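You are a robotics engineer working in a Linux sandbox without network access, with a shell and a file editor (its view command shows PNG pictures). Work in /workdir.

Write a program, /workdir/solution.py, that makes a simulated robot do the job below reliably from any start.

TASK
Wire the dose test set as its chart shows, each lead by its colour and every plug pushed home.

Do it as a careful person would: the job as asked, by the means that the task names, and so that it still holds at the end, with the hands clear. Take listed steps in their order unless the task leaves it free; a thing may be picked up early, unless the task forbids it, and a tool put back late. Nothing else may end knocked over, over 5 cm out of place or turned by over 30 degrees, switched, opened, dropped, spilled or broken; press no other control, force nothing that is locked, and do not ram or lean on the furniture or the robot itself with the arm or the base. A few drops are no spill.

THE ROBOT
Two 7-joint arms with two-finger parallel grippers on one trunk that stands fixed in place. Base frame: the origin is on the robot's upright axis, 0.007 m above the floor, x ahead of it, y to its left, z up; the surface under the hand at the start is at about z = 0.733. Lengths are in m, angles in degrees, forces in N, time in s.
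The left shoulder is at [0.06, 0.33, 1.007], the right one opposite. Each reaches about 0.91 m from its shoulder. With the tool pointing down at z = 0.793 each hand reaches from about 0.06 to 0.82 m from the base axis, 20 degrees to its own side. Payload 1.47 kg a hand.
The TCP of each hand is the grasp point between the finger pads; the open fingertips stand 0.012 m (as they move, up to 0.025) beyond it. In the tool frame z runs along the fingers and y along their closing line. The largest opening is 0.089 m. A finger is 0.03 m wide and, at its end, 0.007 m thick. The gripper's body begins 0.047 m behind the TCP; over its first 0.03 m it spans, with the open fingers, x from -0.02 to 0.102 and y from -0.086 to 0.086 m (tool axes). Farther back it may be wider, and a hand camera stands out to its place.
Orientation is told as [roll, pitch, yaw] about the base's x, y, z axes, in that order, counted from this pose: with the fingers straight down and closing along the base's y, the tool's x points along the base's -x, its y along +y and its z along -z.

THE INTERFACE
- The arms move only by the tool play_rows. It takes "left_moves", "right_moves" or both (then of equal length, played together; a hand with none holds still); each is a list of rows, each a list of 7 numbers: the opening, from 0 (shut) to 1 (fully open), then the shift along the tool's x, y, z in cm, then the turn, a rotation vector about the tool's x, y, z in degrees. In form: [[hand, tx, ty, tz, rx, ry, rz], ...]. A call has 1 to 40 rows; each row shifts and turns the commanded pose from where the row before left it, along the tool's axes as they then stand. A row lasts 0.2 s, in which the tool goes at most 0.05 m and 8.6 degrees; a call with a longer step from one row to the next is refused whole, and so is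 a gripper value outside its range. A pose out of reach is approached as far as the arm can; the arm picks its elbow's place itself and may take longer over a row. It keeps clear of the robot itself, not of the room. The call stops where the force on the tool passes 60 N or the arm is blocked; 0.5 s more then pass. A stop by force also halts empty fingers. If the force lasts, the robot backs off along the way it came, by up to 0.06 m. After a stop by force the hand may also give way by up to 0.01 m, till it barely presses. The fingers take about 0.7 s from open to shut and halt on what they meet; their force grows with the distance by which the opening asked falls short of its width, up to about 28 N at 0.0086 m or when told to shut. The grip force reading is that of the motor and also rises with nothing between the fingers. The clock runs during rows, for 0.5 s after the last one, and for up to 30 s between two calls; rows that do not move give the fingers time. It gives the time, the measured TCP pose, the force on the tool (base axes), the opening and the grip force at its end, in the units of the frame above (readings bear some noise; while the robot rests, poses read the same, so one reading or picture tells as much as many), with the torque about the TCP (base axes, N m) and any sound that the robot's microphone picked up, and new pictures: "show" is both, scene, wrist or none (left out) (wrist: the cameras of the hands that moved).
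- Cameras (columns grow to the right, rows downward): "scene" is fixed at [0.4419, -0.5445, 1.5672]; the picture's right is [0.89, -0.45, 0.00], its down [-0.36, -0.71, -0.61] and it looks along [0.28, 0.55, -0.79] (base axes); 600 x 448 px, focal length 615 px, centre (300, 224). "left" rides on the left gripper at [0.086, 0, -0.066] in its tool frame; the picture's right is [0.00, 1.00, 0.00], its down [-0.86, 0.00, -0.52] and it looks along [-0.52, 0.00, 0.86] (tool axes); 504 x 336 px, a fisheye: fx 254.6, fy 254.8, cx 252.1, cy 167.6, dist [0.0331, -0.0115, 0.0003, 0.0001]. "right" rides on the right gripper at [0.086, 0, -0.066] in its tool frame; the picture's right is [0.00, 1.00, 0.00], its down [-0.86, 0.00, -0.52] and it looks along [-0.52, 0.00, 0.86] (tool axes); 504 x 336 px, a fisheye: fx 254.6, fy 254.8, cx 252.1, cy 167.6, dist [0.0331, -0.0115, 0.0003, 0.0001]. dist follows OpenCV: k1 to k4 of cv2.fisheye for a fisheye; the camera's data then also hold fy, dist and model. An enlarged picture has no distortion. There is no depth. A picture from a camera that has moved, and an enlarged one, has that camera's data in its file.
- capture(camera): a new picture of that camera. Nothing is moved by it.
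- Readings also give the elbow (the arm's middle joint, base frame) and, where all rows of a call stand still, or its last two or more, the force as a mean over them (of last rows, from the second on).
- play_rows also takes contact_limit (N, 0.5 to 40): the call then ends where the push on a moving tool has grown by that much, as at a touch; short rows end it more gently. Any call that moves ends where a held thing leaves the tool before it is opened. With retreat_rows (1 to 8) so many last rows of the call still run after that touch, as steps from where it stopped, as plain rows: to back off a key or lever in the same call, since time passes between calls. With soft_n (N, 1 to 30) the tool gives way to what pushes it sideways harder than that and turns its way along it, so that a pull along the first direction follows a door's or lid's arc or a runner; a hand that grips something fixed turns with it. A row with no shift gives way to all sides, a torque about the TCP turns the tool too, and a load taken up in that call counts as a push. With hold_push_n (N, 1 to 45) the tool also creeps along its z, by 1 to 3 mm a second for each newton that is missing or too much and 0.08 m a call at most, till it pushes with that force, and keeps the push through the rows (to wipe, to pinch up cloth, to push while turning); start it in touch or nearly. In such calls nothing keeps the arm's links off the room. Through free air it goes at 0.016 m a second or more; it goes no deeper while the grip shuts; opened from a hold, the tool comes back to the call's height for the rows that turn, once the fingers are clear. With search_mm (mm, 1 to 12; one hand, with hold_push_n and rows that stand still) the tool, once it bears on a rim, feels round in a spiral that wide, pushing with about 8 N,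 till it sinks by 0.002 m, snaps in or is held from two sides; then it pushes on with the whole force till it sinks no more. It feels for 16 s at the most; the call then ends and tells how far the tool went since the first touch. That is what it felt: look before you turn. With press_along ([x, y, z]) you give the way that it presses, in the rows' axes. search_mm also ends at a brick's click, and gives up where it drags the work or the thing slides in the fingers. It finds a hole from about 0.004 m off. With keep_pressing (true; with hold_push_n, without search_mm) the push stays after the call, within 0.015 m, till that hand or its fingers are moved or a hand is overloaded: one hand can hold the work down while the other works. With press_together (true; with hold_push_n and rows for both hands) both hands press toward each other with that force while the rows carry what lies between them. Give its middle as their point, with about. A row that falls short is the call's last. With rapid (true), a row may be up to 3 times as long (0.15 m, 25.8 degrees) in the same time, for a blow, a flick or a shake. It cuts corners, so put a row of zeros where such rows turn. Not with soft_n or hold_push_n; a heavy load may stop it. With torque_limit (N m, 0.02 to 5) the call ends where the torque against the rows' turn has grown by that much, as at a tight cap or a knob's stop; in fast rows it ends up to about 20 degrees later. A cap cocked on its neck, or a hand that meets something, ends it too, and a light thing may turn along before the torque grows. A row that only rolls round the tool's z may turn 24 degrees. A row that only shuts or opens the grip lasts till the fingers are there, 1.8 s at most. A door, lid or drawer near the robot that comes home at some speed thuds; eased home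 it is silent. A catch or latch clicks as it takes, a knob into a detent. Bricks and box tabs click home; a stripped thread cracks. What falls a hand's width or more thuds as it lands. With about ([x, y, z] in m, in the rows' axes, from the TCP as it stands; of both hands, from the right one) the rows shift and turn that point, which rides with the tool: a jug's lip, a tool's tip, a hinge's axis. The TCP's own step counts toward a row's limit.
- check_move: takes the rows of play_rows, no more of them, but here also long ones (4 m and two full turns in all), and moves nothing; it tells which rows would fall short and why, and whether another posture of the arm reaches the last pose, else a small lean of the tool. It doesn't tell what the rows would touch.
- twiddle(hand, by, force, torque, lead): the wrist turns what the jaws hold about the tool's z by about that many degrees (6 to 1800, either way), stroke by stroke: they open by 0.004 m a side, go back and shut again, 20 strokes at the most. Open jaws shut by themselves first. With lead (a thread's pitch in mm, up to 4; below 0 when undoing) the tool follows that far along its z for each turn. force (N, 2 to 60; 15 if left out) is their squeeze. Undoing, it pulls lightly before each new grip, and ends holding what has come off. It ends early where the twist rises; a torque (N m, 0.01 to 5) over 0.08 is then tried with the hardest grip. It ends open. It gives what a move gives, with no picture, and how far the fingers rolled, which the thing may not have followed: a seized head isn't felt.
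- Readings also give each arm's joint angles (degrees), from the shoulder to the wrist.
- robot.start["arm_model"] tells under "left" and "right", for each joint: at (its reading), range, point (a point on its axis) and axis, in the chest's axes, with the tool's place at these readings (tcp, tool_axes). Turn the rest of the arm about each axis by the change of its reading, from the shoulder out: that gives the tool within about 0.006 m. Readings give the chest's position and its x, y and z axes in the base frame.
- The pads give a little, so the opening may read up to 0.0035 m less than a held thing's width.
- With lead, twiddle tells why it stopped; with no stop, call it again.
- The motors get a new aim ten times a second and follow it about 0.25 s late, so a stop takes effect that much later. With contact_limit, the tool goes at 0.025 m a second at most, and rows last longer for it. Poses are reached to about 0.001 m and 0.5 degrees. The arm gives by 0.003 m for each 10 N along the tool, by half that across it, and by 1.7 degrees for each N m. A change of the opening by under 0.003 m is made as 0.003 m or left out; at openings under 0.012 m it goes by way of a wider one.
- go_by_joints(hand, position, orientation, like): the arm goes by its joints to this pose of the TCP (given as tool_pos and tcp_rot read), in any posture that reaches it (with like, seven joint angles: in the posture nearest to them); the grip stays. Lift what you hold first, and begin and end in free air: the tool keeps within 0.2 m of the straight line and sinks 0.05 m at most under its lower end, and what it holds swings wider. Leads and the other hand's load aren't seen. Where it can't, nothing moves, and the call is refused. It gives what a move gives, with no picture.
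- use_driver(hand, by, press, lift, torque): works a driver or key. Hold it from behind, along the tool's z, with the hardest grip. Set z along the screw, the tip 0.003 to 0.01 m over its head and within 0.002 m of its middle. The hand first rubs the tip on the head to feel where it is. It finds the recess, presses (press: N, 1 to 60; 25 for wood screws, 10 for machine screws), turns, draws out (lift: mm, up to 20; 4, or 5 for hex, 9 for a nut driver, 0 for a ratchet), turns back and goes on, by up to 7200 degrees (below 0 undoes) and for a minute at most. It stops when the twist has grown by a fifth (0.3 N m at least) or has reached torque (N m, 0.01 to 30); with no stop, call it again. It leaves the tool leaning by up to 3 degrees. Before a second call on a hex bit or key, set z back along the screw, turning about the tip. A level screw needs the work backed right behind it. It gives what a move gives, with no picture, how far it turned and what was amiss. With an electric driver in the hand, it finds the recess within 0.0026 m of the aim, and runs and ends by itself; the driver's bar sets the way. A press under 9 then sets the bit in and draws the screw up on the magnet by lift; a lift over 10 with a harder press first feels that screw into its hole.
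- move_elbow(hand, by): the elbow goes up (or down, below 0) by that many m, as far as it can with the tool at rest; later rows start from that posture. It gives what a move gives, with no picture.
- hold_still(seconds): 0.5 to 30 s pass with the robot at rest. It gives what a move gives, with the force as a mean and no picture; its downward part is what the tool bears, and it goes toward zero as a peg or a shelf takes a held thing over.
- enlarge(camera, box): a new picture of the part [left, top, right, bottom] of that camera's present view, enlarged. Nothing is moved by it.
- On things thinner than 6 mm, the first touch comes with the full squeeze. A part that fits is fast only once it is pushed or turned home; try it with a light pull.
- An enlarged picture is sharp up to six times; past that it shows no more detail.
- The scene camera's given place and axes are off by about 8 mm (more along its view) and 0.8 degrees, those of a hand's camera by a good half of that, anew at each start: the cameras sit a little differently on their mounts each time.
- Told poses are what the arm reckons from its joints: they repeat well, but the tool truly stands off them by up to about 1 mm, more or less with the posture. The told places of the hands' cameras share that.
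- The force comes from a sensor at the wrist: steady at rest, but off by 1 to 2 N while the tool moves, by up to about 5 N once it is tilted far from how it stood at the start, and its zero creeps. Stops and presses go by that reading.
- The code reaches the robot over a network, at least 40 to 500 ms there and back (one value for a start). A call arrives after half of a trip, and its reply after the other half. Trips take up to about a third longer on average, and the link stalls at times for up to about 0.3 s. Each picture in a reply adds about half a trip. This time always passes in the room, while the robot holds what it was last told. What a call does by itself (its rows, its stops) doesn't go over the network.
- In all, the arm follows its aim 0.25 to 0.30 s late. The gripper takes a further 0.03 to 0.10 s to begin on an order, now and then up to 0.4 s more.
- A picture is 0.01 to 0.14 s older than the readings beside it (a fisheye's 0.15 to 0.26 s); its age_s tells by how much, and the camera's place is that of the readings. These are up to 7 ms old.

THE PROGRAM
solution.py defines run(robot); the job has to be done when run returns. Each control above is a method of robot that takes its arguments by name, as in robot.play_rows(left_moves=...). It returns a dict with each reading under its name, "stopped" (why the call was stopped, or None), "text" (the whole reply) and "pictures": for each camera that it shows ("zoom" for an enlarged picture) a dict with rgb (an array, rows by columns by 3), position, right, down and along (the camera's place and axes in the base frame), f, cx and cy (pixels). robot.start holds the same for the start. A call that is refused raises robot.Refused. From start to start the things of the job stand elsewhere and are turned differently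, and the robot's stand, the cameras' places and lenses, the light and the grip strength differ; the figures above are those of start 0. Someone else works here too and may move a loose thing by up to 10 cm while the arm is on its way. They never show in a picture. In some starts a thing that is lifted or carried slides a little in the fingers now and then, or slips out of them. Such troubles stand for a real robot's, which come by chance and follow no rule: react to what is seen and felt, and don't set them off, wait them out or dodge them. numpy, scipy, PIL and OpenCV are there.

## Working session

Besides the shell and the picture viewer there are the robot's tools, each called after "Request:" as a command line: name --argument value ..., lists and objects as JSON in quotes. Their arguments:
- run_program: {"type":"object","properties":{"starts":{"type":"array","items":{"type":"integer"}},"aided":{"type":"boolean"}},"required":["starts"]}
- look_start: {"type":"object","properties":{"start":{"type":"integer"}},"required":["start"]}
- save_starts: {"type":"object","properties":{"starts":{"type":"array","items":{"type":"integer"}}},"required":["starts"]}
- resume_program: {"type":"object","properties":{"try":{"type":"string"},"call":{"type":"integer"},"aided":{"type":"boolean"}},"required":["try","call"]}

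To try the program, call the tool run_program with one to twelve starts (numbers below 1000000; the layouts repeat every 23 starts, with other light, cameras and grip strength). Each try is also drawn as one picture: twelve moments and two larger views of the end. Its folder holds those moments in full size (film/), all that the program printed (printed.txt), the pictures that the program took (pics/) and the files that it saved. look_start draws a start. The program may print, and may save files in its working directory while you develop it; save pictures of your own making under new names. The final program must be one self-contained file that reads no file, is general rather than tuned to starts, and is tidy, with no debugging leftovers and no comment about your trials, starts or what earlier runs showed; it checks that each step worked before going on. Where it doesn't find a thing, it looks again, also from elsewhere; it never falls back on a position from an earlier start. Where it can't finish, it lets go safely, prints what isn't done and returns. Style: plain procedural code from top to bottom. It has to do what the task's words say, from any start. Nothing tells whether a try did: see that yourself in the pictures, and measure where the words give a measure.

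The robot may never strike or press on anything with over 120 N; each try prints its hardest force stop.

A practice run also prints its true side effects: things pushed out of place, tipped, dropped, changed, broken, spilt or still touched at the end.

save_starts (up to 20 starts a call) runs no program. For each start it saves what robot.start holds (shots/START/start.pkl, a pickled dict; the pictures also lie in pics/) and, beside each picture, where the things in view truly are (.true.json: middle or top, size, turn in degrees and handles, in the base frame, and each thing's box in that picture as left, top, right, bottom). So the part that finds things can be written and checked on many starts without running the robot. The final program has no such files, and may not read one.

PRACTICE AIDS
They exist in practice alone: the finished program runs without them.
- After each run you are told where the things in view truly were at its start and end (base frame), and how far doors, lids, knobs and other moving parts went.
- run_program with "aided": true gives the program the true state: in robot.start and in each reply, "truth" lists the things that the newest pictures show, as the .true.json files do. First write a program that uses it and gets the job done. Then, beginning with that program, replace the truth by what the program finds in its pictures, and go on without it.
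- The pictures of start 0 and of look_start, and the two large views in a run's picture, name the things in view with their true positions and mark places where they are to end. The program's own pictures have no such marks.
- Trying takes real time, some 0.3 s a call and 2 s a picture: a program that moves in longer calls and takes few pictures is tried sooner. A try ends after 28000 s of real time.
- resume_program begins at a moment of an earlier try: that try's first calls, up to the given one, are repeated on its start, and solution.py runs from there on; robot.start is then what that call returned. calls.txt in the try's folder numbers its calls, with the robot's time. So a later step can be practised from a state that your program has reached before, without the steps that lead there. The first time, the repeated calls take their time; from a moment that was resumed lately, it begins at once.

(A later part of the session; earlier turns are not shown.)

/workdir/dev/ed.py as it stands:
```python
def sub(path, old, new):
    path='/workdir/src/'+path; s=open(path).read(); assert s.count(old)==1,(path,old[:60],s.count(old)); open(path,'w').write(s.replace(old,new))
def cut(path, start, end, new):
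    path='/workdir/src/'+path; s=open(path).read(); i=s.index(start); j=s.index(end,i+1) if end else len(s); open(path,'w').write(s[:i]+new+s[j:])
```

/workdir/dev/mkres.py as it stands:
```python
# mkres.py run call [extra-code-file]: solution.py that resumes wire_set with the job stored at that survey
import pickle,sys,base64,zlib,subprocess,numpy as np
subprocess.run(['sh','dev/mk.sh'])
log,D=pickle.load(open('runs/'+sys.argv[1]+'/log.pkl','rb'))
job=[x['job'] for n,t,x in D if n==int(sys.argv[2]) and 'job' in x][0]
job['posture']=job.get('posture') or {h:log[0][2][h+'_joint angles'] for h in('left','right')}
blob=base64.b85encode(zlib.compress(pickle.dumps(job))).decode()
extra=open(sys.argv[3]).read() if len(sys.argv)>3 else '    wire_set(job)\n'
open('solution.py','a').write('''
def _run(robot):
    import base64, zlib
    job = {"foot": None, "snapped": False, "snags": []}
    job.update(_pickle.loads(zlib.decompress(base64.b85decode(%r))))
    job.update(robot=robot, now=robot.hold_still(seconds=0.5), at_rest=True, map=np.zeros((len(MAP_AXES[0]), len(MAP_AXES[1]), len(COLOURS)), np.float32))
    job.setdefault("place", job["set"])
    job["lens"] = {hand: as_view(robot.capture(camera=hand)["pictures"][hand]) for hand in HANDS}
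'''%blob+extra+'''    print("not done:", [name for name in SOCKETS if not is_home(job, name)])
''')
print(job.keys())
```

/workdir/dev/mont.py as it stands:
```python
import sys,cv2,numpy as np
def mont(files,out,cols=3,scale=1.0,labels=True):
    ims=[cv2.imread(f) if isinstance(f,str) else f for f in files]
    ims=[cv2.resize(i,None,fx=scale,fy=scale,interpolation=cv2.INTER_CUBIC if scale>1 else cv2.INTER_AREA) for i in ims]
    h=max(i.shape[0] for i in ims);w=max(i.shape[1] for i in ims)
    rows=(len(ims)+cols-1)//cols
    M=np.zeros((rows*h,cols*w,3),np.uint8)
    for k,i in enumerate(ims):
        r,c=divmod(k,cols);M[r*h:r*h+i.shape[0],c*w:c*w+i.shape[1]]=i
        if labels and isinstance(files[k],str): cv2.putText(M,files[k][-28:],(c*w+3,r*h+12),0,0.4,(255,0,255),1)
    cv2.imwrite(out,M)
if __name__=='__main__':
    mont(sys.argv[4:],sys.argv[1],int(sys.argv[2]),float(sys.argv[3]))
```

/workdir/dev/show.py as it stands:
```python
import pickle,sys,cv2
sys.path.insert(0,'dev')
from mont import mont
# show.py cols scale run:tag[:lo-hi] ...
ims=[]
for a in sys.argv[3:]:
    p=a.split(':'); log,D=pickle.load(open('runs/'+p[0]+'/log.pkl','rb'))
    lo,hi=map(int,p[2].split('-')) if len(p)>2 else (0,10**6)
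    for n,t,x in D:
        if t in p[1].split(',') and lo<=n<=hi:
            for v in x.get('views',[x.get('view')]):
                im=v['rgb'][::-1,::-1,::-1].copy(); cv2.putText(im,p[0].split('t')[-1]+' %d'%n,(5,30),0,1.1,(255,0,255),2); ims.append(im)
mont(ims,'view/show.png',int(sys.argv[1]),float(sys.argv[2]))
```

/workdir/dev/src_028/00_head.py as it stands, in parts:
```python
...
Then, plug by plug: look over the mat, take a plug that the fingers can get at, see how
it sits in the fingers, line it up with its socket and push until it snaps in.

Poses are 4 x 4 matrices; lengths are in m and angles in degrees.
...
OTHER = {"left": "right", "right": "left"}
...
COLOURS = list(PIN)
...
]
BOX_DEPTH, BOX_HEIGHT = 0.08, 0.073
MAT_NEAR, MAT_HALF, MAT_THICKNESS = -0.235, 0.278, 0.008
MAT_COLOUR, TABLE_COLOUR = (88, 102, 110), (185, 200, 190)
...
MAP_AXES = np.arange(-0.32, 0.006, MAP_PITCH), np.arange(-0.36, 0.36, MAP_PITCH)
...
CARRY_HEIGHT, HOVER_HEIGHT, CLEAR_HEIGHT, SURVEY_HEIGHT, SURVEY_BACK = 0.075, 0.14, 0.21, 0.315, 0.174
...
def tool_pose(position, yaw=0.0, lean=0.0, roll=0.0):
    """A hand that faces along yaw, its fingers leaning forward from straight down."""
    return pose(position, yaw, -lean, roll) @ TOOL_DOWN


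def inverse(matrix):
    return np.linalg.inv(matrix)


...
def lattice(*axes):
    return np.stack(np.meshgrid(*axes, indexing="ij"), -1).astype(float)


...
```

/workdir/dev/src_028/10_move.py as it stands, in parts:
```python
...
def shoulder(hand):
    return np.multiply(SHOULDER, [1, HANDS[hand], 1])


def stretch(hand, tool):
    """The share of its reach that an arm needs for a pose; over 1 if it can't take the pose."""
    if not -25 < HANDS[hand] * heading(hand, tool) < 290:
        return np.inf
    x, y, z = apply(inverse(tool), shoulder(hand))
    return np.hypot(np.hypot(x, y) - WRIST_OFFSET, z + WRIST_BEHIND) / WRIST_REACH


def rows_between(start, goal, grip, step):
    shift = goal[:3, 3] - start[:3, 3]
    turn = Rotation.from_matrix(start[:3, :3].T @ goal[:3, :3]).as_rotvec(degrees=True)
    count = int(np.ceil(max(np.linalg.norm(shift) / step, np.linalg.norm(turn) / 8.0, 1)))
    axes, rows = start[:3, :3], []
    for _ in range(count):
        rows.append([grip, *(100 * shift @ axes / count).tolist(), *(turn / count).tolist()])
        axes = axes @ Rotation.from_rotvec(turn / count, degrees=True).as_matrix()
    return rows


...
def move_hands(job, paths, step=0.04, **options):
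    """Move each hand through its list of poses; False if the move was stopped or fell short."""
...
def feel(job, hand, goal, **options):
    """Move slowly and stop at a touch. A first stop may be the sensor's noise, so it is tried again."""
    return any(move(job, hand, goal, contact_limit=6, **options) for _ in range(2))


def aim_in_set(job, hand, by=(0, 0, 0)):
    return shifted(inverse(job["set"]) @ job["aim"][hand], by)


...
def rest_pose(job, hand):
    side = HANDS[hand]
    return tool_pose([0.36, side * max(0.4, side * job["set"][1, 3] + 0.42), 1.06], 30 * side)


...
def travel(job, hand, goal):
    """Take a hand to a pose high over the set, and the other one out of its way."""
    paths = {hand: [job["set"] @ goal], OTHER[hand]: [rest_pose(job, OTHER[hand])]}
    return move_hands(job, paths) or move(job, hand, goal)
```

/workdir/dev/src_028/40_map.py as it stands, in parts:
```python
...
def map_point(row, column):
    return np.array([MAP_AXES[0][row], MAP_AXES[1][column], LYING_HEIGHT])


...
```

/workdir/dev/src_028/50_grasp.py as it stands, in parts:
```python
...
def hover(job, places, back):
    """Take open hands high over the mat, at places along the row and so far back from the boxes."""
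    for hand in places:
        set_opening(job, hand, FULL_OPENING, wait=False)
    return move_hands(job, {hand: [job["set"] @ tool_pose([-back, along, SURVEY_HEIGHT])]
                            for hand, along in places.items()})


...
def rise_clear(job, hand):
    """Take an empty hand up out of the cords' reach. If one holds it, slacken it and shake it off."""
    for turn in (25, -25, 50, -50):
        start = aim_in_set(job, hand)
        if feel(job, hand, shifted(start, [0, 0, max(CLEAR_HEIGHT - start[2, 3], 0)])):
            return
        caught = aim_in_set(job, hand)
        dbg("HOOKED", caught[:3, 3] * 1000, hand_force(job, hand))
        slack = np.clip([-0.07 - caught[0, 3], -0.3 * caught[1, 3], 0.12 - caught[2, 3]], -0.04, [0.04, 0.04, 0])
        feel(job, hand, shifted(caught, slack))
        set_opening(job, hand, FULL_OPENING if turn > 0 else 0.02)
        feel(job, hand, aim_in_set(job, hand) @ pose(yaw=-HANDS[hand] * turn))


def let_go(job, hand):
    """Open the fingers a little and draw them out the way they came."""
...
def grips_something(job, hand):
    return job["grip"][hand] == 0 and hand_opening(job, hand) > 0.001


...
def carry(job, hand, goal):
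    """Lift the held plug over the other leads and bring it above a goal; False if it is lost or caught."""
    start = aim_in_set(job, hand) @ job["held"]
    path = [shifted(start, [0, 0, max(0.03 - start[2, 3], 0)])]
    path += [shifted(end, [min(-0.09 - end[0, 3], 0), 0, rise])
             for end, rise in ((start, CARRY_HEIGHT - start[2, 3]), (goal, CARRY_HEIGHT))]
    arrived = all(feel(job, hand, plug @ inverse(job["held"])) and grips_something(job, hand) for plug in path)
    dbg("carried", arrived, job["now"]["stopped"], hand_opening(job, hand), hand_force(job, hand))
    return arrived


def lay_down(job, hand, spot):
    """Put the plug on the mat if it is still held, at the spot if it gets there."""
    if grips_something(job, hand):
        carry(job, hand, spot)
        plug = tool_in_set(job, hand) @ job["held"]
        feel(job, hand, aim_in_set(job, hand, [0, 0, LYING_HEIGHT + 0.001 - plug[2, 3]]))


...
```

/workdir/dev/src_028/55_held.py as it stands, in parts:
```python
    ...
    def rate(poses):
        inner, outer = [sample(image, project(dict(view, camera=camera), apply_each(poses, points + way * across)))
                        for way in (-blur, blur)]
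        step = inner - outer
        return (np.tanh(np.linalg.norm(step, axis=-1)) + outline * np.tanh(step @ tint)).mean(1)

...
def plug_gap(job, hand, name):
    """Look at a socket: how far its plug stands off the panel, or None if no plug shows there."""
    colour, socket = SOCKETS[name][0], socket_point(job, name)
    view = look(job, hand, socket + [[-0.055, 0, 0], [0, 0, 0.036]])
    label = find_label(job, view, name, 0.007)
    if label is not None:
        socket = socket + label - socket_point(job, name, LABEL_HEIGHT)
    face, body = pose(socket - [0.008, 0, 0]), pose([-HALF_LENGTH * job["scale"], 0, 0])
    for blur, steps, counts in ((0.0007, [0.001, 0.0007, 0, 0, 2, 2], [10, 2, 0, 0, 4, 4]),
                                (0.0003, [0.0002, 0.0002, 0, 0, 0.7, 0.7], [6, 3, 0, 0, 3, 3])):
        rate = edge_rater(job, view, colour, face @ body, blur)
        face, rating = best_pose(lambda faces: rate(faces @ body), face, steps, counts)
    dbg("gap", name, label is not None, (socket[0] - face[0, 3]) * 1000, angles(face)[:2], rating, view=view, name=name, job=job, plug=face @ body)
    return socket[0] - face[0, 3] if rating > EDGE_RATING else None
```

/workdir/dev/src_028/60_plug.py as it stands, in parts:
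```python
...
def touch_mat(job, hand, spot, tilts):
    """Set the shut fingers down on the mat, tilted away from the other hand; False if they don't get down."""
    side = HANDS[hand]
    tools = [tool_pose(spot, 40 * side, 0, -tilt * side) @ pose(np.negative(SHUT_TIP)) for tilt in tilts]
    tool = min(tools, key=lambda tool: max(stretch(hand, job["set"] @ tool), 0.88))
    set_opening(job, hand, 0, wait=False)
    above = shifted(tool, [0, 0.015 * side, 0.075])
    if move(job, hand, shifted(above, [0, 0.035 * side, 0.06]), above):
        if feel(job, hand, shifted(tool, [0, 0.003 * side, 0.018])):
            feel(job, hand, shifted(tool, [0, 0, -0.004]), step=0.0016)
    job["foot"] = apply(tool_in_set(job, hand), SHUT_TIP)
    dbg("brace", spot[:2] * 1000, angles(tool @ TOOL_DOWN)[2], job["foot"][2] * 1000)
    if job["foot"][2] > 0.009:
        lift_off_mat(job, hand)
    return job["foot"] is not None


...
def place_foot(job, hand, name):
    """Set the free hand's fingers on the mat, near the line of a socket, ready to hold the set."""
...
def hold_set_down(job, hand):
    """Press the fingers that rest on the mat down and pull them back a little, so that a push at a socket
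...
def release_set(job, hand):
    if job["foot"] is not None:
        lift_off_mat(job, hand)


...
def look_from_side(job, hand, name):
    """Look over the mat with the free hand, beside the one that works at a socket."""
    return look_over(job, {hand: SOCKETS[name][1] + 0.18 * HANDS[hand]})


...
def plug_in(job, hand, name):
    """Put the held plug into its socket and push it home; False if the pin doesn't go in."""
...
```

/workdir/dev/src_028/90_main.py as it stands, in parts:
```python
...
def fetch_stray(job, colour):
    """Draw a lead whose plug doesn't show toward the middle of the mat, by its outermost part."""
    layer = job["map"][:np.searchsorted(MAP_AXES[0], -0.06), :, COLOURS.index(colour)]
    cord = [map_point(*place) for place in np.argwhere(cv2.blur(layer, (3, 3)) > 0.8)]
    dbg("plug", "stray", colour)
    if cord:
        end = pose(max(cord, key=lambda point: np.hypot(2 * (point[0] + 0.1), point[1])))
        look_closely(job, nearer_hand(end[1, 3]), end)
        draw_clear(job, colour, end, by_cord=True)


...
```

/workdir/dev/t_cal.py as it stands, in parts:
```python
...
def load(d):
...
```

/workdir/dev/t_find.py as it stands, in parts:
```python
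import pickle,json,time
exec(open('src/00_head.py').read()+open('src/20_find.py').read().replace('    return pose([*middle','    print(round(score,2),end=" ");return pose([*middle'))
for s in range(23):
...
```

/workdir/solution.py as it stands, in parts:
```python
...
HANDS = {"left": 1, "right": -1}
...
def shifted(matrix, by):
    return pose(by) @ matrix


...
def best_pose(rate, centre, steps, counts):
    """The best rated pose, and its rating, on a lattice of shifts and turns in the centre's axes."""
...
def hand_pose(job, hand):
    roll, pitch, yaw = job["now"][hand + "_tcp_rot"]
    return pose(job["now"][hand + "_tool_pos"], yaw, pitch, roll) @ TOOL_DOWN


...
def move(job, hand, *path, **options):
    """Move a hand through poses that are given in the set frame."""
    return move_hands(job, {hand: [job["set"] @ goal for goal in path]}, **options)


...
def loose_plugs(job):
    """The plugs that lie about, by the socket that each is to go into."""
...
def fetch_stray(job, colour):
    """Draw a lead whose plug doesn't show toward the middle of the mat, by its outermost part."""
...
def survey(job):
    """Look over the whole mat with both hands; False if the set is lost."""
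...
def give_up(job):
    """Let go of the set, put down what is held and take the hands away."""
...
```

```bash
cd /workdir && cat > /tmp/e.py <<'E'
import sys; sys.path.insert(0,'dev')
from ed import *
sub('55_held.py','''        face, rating = best_pose(lambda faces: rate(faces @ body), face, steps, counts)''',
'''        face, rating = best_pose(lambda faces: rate(faces @ body) - 0.6 * abs(faces[:, 2, 0]), face, steps, counts)''')
sub('60_plug.py','''    above = shifted(tool, [0, 0.015 * side, 0.075])
    if move(job, hand, shifted(above, [0, 0.035 * side, 0.06]), above):
''','''    path = [shifted(tool, [0, 0.05 * side, 0.135]), shifted(tool, [0, 0.015 * side, 0.075])]
    if move(job, hand, *path) or move(job, hand, shifted(tool, [-0.06, 0.2 * side, 0.17]), *path):
''')
E
python3 /tmp/e.py
cat > dev/strip.py <<'E'
# builds the final file from src: drops every debugging line, then reports unused names
import glob,re,ast
lines=[l for f in sorted(glob.glob('/workdir/src/*.py')) for l in open(f)]
keep=[l for l in lines if not re.search(r'^\s*(dbg|say)\(|# dbg\s*$|dbg_info\(',l)]
text=''.join(keep); open('/workdir/solution.py','w').write(text)
tree=ast.parse(text)
assert not re.search(r'dbg|truth|\bsay\(|open\(',text), re.search(r'.*(dbg|truth|\bsay\(|open\().*',text).group(0)
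loads={n.id for n in ast.walk(tree) if isinstance(n,ast.Name) and isinstance(n.ctx,ast.Load)}
for n in tree.body:
    names=[n.name] if isinstance(n,ast.FunctionDef) else [a.asname or a.name for a in n.names] if isinstance(n,(ast.Import,ast.ImportFrom)) else [m.id for m in ast.walk(n) if isinstance(m,ast.Name) and isinstance(m.ctx,ast.Store)]
    for x in names:
        if x not in loads and x!='run': print('unused',x)
    if isinstance(n,ast.FunctionDef):
        st={m.id for m in ast.walk(n) if isinstance(m,ast.Name) and isinstance(m.ctx,ast.Store)}|{a.arg for a in n.args.args}
        ld={m.id for m in ast.walk(n) if isinstance(m,ast.Name) and isinstance(m.ctx,ast.Load)}
        if st-ld-{'_'}: print(n.name,'unused locals',st-ld-{'_'})
print(len(keep),'lines; longest',max(map(len,keep))-1,[i+1 for i,l in enumerate(keep) if len(l)>121])
E
python3 dev/strip.py
cat > /tmp/extra.py <<'E'
    name = "ion chamber OUT"
    job["aim"] = {hand: hand_pose(job, hand) for hand in HANDS}
    place_foot(job, "right", name)
    hold_set_down(job, "right")
    release_set(job, "right")
    give_up(job)
    survey(job)
    job["loose"] = loose_plugs(job)
    fetch_stray(job, "white")
E
grep -n " side" runs/028_start143/debug.txt | sed -n 4p; python3 dev/mkres.py 028_start143 272 /tmp/extra.py
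```

```text
unused BOX_DEPTH
unused MAT_THICKNESS
1532 lines; longest 118 []
155:[272] side
dict_keys(['at_rest', 'set', 'scale', 'foot', 'snapped', 'snags', 'entered', 'snaps', 'loose', 'mistaken', 'tries', 'pushes', 'aim', 'posture', 'grip', 'mount', 'skew', 'felt', 'labels', 'place', 'held', 'seat'])
```

Request:
resume_program --try "028_start143" --call 274 --aided true

```text
start 143: the program ran to its end; ended at 616 s after 41 calls; force stops 0; side effects: none; picture: runs/029_start143/film.png
truly, at the start (base frame, m): blue test lead middle [0.642, 0.07, 0.75]; blue plug middle [0.698, 0.247, 0.754], turned -61.0 degrees; blue plug middle [0.652, -0.127, 0.754], turned -176.0 degrees; red test lead middle [0.581, 0.083, 0.753]; red plug middle [0.606, 0.27, 0.754], turned 2.0 degrees; red plug middle [0.618, -0.072, 0.754], turned -155.0 degrees; white test lead middle [0.569, 0.059, 0.75]; white plug middle [0.543, 0.245, 0.753], turned 9.0 degrees; white plug middle [0.575, -0.138, 0.753], turned -178.0 degrees; yellow test lead middle [0.557, 0.061, 0.751]; yellow plug middle [0.512, 0.232, 0.754], turned 32.0 degrees; yellow plug middle [0.558, -0.129, 0.754], turned 176.0 degrees
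truly, at the end (base frame, m): blue test lead middle [0.588, 0.151, 0.758]; blue plug middle [0.659, 0.296, 0.754], turned -88.0 degrees; blue plug middle [0.71, 0.052, 0.786], turned -88.0 degrees; red test lead middle [0.562, 0.037, 0.762]; red plug middle [0.698, 0.123, 0.785], turned -89.0 degrees; red plug middle [0.618, -0.076, 0.754], turned -128.0 degrees; white test lead middle [0.568, 0.06, 0.75]; white plug middle [0.543, 0.249, 0.753], turned 9.0 degrees; white plug middle [0.576, -0.138, 0.753], turned -178.0 degrees; yellow test lead middle [0.591, 0.046, 0.764]; yellow plug middle [0.701, 0.087, 0.787], turned -88.0 degrees; yellow plug middle [0.561, -0.132, 0.754], turned -179.0 degrees
not done: ['ion chamber OUT', 'printer DATA', 'electrometer PRINT', 'kV sensor OUT', 'battery OUT']
```

```bash
cd /workdir && sed 's/  */ /g' runs/029_start143/debug.txt | cut -c1-160; python3 dev/show.py 3 0.6 029_start143:survey:0-99 029_start143:close:0-99
```

```text
[5] SHORT right [ 37.1 66.6 193.8] [ 33.2 -1. -17.2]
[6] SHORT right [ 37.2 66.7 194.1] [ 33.2 -1. -17.2]
[6] brace [-198.7 166.9] 20.0 264.455
[11] SHORT right [ 33.3 19.3 239.4] [ 30.6 -1.5 -16.3]
[12] SHORT right [ 33.1 19.4 239.8] [ 30.6 -1.5 -16.3]
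[12] brace [-198.7 97.4] 20.0 311.783
[18] SHORT right [ -0.5 0.2 -25.6] [-0. 0. 0.]
[19] SHORT right [ -0.7 0.9 -24.5] [-0. 0. -0.1]
[29] survey
[29] track 12 [ 0.7 -1. 0.2] 1.104
[29] blue [0.74, 0.48, 0.47, 0.54, 0.45, 0.44, 0.43, 0.43]
[29] red [0.76, 0.45, 0.46, 0.45, 0.4, 0.42, 0.42, 0.41]
[29] yellow [0.76, 0.43, 0.41, 0.41, 0.4, 0.42, 0.41, 0.41]
[29] white [0.4, 0.41, 0.83, 0.86, 0.54, 0.1, 0.14]
[29] plug stray white
[32] close
[32] draw white 2.519 right 8 0 4 0 1 0 0.396 [-32.5 0. ]
[37] down -0.624 0.3 False
real 92 cpu 9
```

View /workdir/view/show.png

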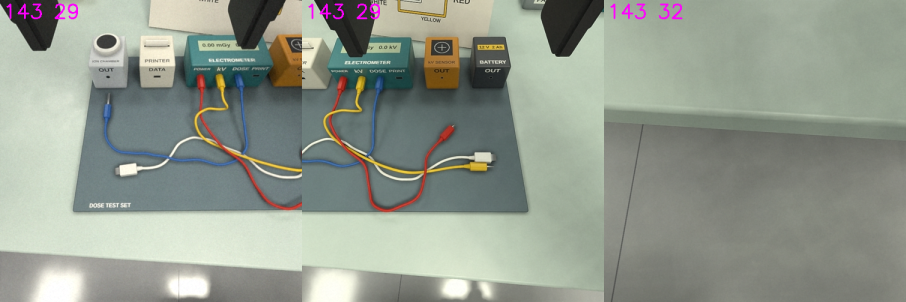

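```bash
cd /workdir && python3 - <<'E'
import pickle,sys,numpy as np
sys.path.insert(0,'dev'); from lib import *
log,D=pickle.load(open('runs/029_start143/log.pkl','rb'))
for i in (1,5,6,7,8,9,11,12):
    n,k,r=log[i]; m=k.get('right_moves')
    print(i,m and (len(m),np.round(m[0],1).tolist()),r['right_tool_pos'],r['right_tcp_rot'],r['right_joint angles'],'%.3f'%stretch('right',hand_pose({'now':r},'right')),r['stopped'],[l[:200] for l in r['text'].split('\n') if 'reach' in l])
E
```

```text
1 None [0.5342, 0.1193, 1.0614] [0.5, -0.5, 1.8] [35.8, 54.9, 39.3, 21.6, -33.0, 106.9, -131.8] 1.013 None []
5 (9, [0.0, 0.5, 0.9, 2.6, -3.1, -1.1, 6.6]) [0.5313, 0.1303, 1.0358] [2.9, -0.7, -5.1] [46.3, 67.5, 38.4, -2.8, -37.7, 112.0, -130.0] 0.989 None ['right hand out of reach, approached as far as the arm can: row 2 (row 2: joint 4 at its end (1 is at the shoulder); short by 0.028 m and 7.0 degrees)']
6 (13, [0.0, 1.5, -2.4, 1.8, -3.3, -1.2, 6.6]) [0.5314, 0.1302, 1.0361] [2.9, -0.7, -5.1] [46.2, 67.4, 38.4, -2.7, -37.7, 112.0, -130.0] 0.989 None ['right hand out of reach, approached as far as the arm can: row 1 (row 1: joint 4 at its end (1 is at the shoulder); short by 0.033 m and 7.0 degrees)']
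7 (2, [0.0, -0.0, -0.0, 0.0, 0.0, 0.0, 0.0]) [0.5314, 0.1302, 1.036] [2.9, -0.7, -5.1] [46.2, 67.4, 38.4, -2.7, -37.7, 112.0, -130.0] 0.989 None []
8 (2, [0.0, -0.0, 0.1, -1.2, -0.0, -0.0, -0.0]) [0.5315, 0.1294, 1.0478] [2.9, -0.7, -5.1] [44.5, 64.7, 38.8, 1.5, -37.0, 111.4, -128.9] 0.996 None []
9 (3, [0.0, -0.2, -1.4, -2.6, -0.0, -0.0, -0.0]) [0.5322, 0.099, 1.0976] [2.9, -0.7, -5.1] [39.0, 56.6, 39.6, 9.4, -34.9, 113.3, -128.7] 1.006 None []
11 (8, [0.0, 0.6, -0.1, 3.8, -3.3, -1.2, 6.6]) [0.5313, 0.1003, 1.083] [4.0, -0.6, -7.6] [43.8, 62.6, 38.1, -2.3, -36.5, 115.8, -129.1] 0.989 None ['right hand out of reach, approached as far as the arm can: row 1 (row 1: joint 4 at its end (1 is at the shoulder); short by 0.025 m and 5.0 degrees)']
12 (14, [0.0, 1.0, -2.8, 2.2, -2.6, -1.0, 5.0]) [0.5311, 0.1002, 1.0834] [4.0, -0.6, -7.6] [43.9, 62.6, 38.1, -2.4, -36.6, 115.8, -129.1] 0.989 None ['right hand out of reach, approached as far as the arm can: row 1 (row 1: joint 4 at its end (1 is at the shoulder); short by 0.036 m and 6.0 degrees)']
```

```bash
cd /workdir && cat > /tmp/e.py <<'E'
import sys; sys.path.insert(0,'dev')
from ed import *
sub('60_plug.py','''    path = [shifted(tool, [0, 0.05 * side, 0.135]), shifted(tool, [0, 0.015 * side, 0.075])]
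    if move(job, hand, *path) or move(job, hand, shifted(tool, [-0.06, 0.2 * side, 0.17]), *path):
''','''    if move(job, hand, shifted(tool, [0, 0.05 * side, 0.135]), shifted(tool, [0, 0.015 * side, 0.075])):
''')
sub('10_move.py','''def rows_between(''','''def within_reach(hand, tool):
    """A pose, drawn toward the shoulder if need be: an arm that is fully stretched may lock its elbow."""
    way = (shoulder(hand) - tool[:3, 3]) * [1, 1, 0]
    nearer = [shifted(tool, share * way) for share in np.arange(0, 0.3, 0.01)]
    return min(nearer, key=lambda near: max(stretch(hand, near), 0.975))


def rows_between(''')
sub('10_move.py','''    paths = {hand: [job["set"] @ goal], OTHER[hand]: [rest_pose(job, OTHER[hand])]}
    return move_hands(job, paths) or move(job, hand, goal)''','''    own = {hand: [within_reach(hand, job["set"] @ goal)]}
    return move_hands(job, {**own, OTHER[hand]: [rest_pose(job, OTHER[hand])]}) or move_hands(job, own)''')
sub('50_grasp.py','''{hand: [job["set"] @ tool_pose([-back, along, SURVEY_HEIGHT])]''','''{hand: [within_reach(hand, job["set"] @ tool_pose([-back, along, SURVEY_HEIGHT]))]''')
sub('50_grasp.py','''        start = aim_in_set(job, hand)
        if feel(job, hand, shifted(start, [0, 0, max(CLEAR_HEIGHT - start[2, 3], 0)])):
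''','''        above = shifted(job["aim"][hand], [0, 0, max(CLEAR_HEIGHT - aim_in_set(job, hand)[2, 3], 0)])
        if feel(job, hand, inverse(job["set"]) @ within_reach(hand, above)):
''')
sub('00_head.py','BOX_DEPTH, BOX_HEIGHT = 0.08, 0.073\nMAT_NEAR, MAT_HALF, MAT_THICKNESS = -0.235, 0.278, 0.008','BOX_HEIGHT, MAT_NEAR, MAT_HALF = 0.073, -0.235, 0.278')
sub('90_main.py','''    layer = job["map"][:np.searchsorted(MAP_AXES[0], -0.06), :, COLOURS.index(colour)]
    cord = [map_point(*place) for place in np.argwhere(cv2.blur(layer, (3, 3)) > 0.8)]
''','''    x, y = np.moveaxis(lattice(*MAP_AXES), -1, 0) / job["scale"]
    alike = (cv2.blur(job["map"][..., COLOURS.index(colour)], (3, 3)) > 0.7) & (x < -0.06)
    on_mat = alike & (x > MAT_NEAR + 0.03) & (np.abs(y) < MAT_HALF - 0.015)
    cord = [map_point(*place) for place in np.argwhere(ndimage.binary_propagation(on_mat, mask=alike))]
''')
E
python3 /tmp/e.py
cat > /tmp/extra.py <<'E'
    name = "ion chamber OUT"
    job["aim"] = {hand: hand_pose(job, hand) for hand in HANDS}
    job["loose"] = {}
    if look_from_side(job, "right", name) and plug_in(job, "left", name):
        job["entered"][name] = np.inf
    let_go(job, "left")
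    survey(job)
    job["loose"] = loose_plugs(job)
    fetch_stray(job, "white")
    survey(job)
    fetch_stray(job, "red")
    survey(job)
E
python3 dev/mkres.py 028_start143 272 /tmp/extra.py >/dev/null
```

```text
(no output)
```

Request:
resume_program --try "028_start143" --call 269 --aided true

```text
start 143: the program ran to its end; ended at 708 s after 83 calls; force stops 0; side effects: none; picture: runs/030_start143/film.png
truly, at the start (base frame, m): blue test lead middle [0.642, 0.07, 0.75]; blue plug middle [0.698, 0.247, 0.754], turned -61.0 degrees; blue plug middle [0.652, -0.127, 0.754], turned -176.0 degrees; red test lead middle [0.581, 0.083, 0.753]; red plug middle [0.606, 0.27, 0.754], turned 2.0 degrees; red plug middle [0.618, -0.072, 0.754], turned -155.0 degrees; white test lead middle [0.569, 0.059, 0.75]; white plug middle [0.543, 0.245, 0.753], turned 9.0 degrees; white plug middle [0.575, -0.138, 0.753], turned -178.0 degrees; yellow test lead middle [0.557, 0.061, 0.751]; yellow plug middle [0.512, 0.232, 0.754], turned 32.0 degrees; yellow plug middle [0.558, -0.129, 0.754], turned 176.0 degrees
truly, at the end (base frame, m): blue test lead middle [0.611, 0.151, 0.766]; blue plug middle [0.702, 0.296, 0.786], turned -88.0 degrees; blue plug middle [0.71, 0.052, 0.786], turned -88.0 degrees; red test lead middle [0.565, 0.081, 0.764]; red plug middle [0.698, 0.123, 0.785], turned -90.0 degrees; red plug middle [0.585, -0.064, 0.757], turned -158.0 degrees; white test lead middle [0.589, 0.037, 0.75]; white plug middle [0.58, 0.206, 0.753], turned 14.0 degrees; white plug middle [0.576, -0.138, 0.753], turned -179.0 degrees; yellow test lead middle [0.601, 0.051, 0.765]; yellow plug middle [0.701, 0.087, 0.787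], turned -88.0 degrees; yellow plug middle [0.561, -0.128, 0.755], turned 11.0 degrees; dose test set middle [0.645, 0.068, 0.785], turned -88.0 degrees
not done: ['ion chamber OUT', 'printer DATA', 'electrometer PRINT', 'kV sensor OUT', 'battery OUT']
```

```bash
cd /workdir && sed 's/  */ /g' runs/030_start143/debug.txt | grep -v "held\|\] blue\|\] red\|\] yellow\|\] white\|survey" | cut -c1-130; python3 dev/strip.py; cp solution.py dev/final_031.py; cp -r src dev/src_031
```

```text
[6] side
[6] track 7 [ 1. -2.3 0.2] 0.143
[14] SHORT right [ 0.7 -2.7 4.5] [-0.1 0.2 0.6]
[14] brace [-198.7 166.9] 20.0 1.219
[22] inhand 1.085 [ 0. -0.1 0.5] 0.259 [ 2.3 -1.1]
[23] aligned [-32.2 -0.1 0.6] [-0. 0.3 0.1] [ 0.4 0.2 -0.1] [ 6.2 -1.8 26.3] None 
[30] push 8 [-10.4 -0.4 0.3] [ 0.1 0.3 -0.1] [-8.2 0.5 3.6] [ 6.4 -1.3 25.5] None 
[31] push 13 [-7.9 -0.5 0.4] [-0. 0.8 -0.1] [-10.8 0.2 2.2] [ 6.5 -1.1 25.3] None 
[32] push 18 [-0.1 -0.5 0.7] [-0. 1.1 -0.1] [-16.2 0.2 3.5] [ 6.4 -1.3 25.6] snap 
[33] push 19 [ 0.2 -0.6 0.6] [-0. 1.6 -0.1] [-20.4 0.5 2.6] [ 6.6 -1.1 25.3] None 
[34] push 1 [ 0.2 -0.4 0.7] [-0. 0.4 -0.1] [-2.8 -0.6 -3.6] [ 5.7 -1.5 26.1] None 
[46] track 12 [ 0.3 -1.9 0.2] 1.201
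[46] plug stray white
[49] close
[49] draw white 1.796 left 2 0 4 0 1 0 0.66 [ 13.8 -54.8]
[53] down 1.013 2.6 False
[55] shift [ 41.9 -44.5] 3.1
[64] track 12 [ 0.4 -2. 0.2] 1.047
[64] plug stray red
[67] close
[67] draw red 1.409 left 8 0 4 0 0.823 0 0.749 [18.8 33.3]
[72] down 1.276 3.3 False
[74] shift [41.7 68.9] 3.1
[83] track 12 [ 0.4 -1.9 0.2] 1.125
real 356 cpu 9
1539 lines; longest 118 []
```

```bash
cd /workdir && cat > /tmp/e.py <<'E'
import sys; sys.path.insert(0,'dev')
from ed import *
cut('50_grasp.py','    arrived = all(feel(job, hand, plug @ inverse','def lay_down','''    return all(feel(job, hand, plug @ inverse(job["held"])) and grips_something(job, hand) for plug in path)


''')
sub('00_head.py','''it sits in the fingers, line it up with its socket and push until it snaps in.
''','''it sits in the fingers, line it up with its socket and push until it snaps in, while the
other hand holds the set down with its shut fingers (the "foot").
''')
E
python3 /tmp/e.py; python3 dev/strip.py; cp solution.py dev/final_031.py; rm -r dev/src_031; cp -r src dev/src_031; ls runs shots | grep -o "[0-9]*$" | sort -n | uniq | tail -5 | tr '\n' ' '; grep -n "#" solution.py | grep -v -- "-----"
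```

```text
1539 lines; longest 118 []
143 146 147 150 158 24:# The wiring of the chart: each socket, its lead's colour and its place along the row.
25:# Sizes of the set and its plugs are nominal; their common scale is measured.
47:# Boxes: middle along the row, half width, rough colour of the front and of the top.
70:# The hand's outline from a fingertip backward: half size in x, y beyond the pad, z (tool axes).
268:        # The commanded pose isn't told: it lies between the one asked for and the measured one.
1334:        # A plug that doesn't come away with a light pull is in its socket, too.
```

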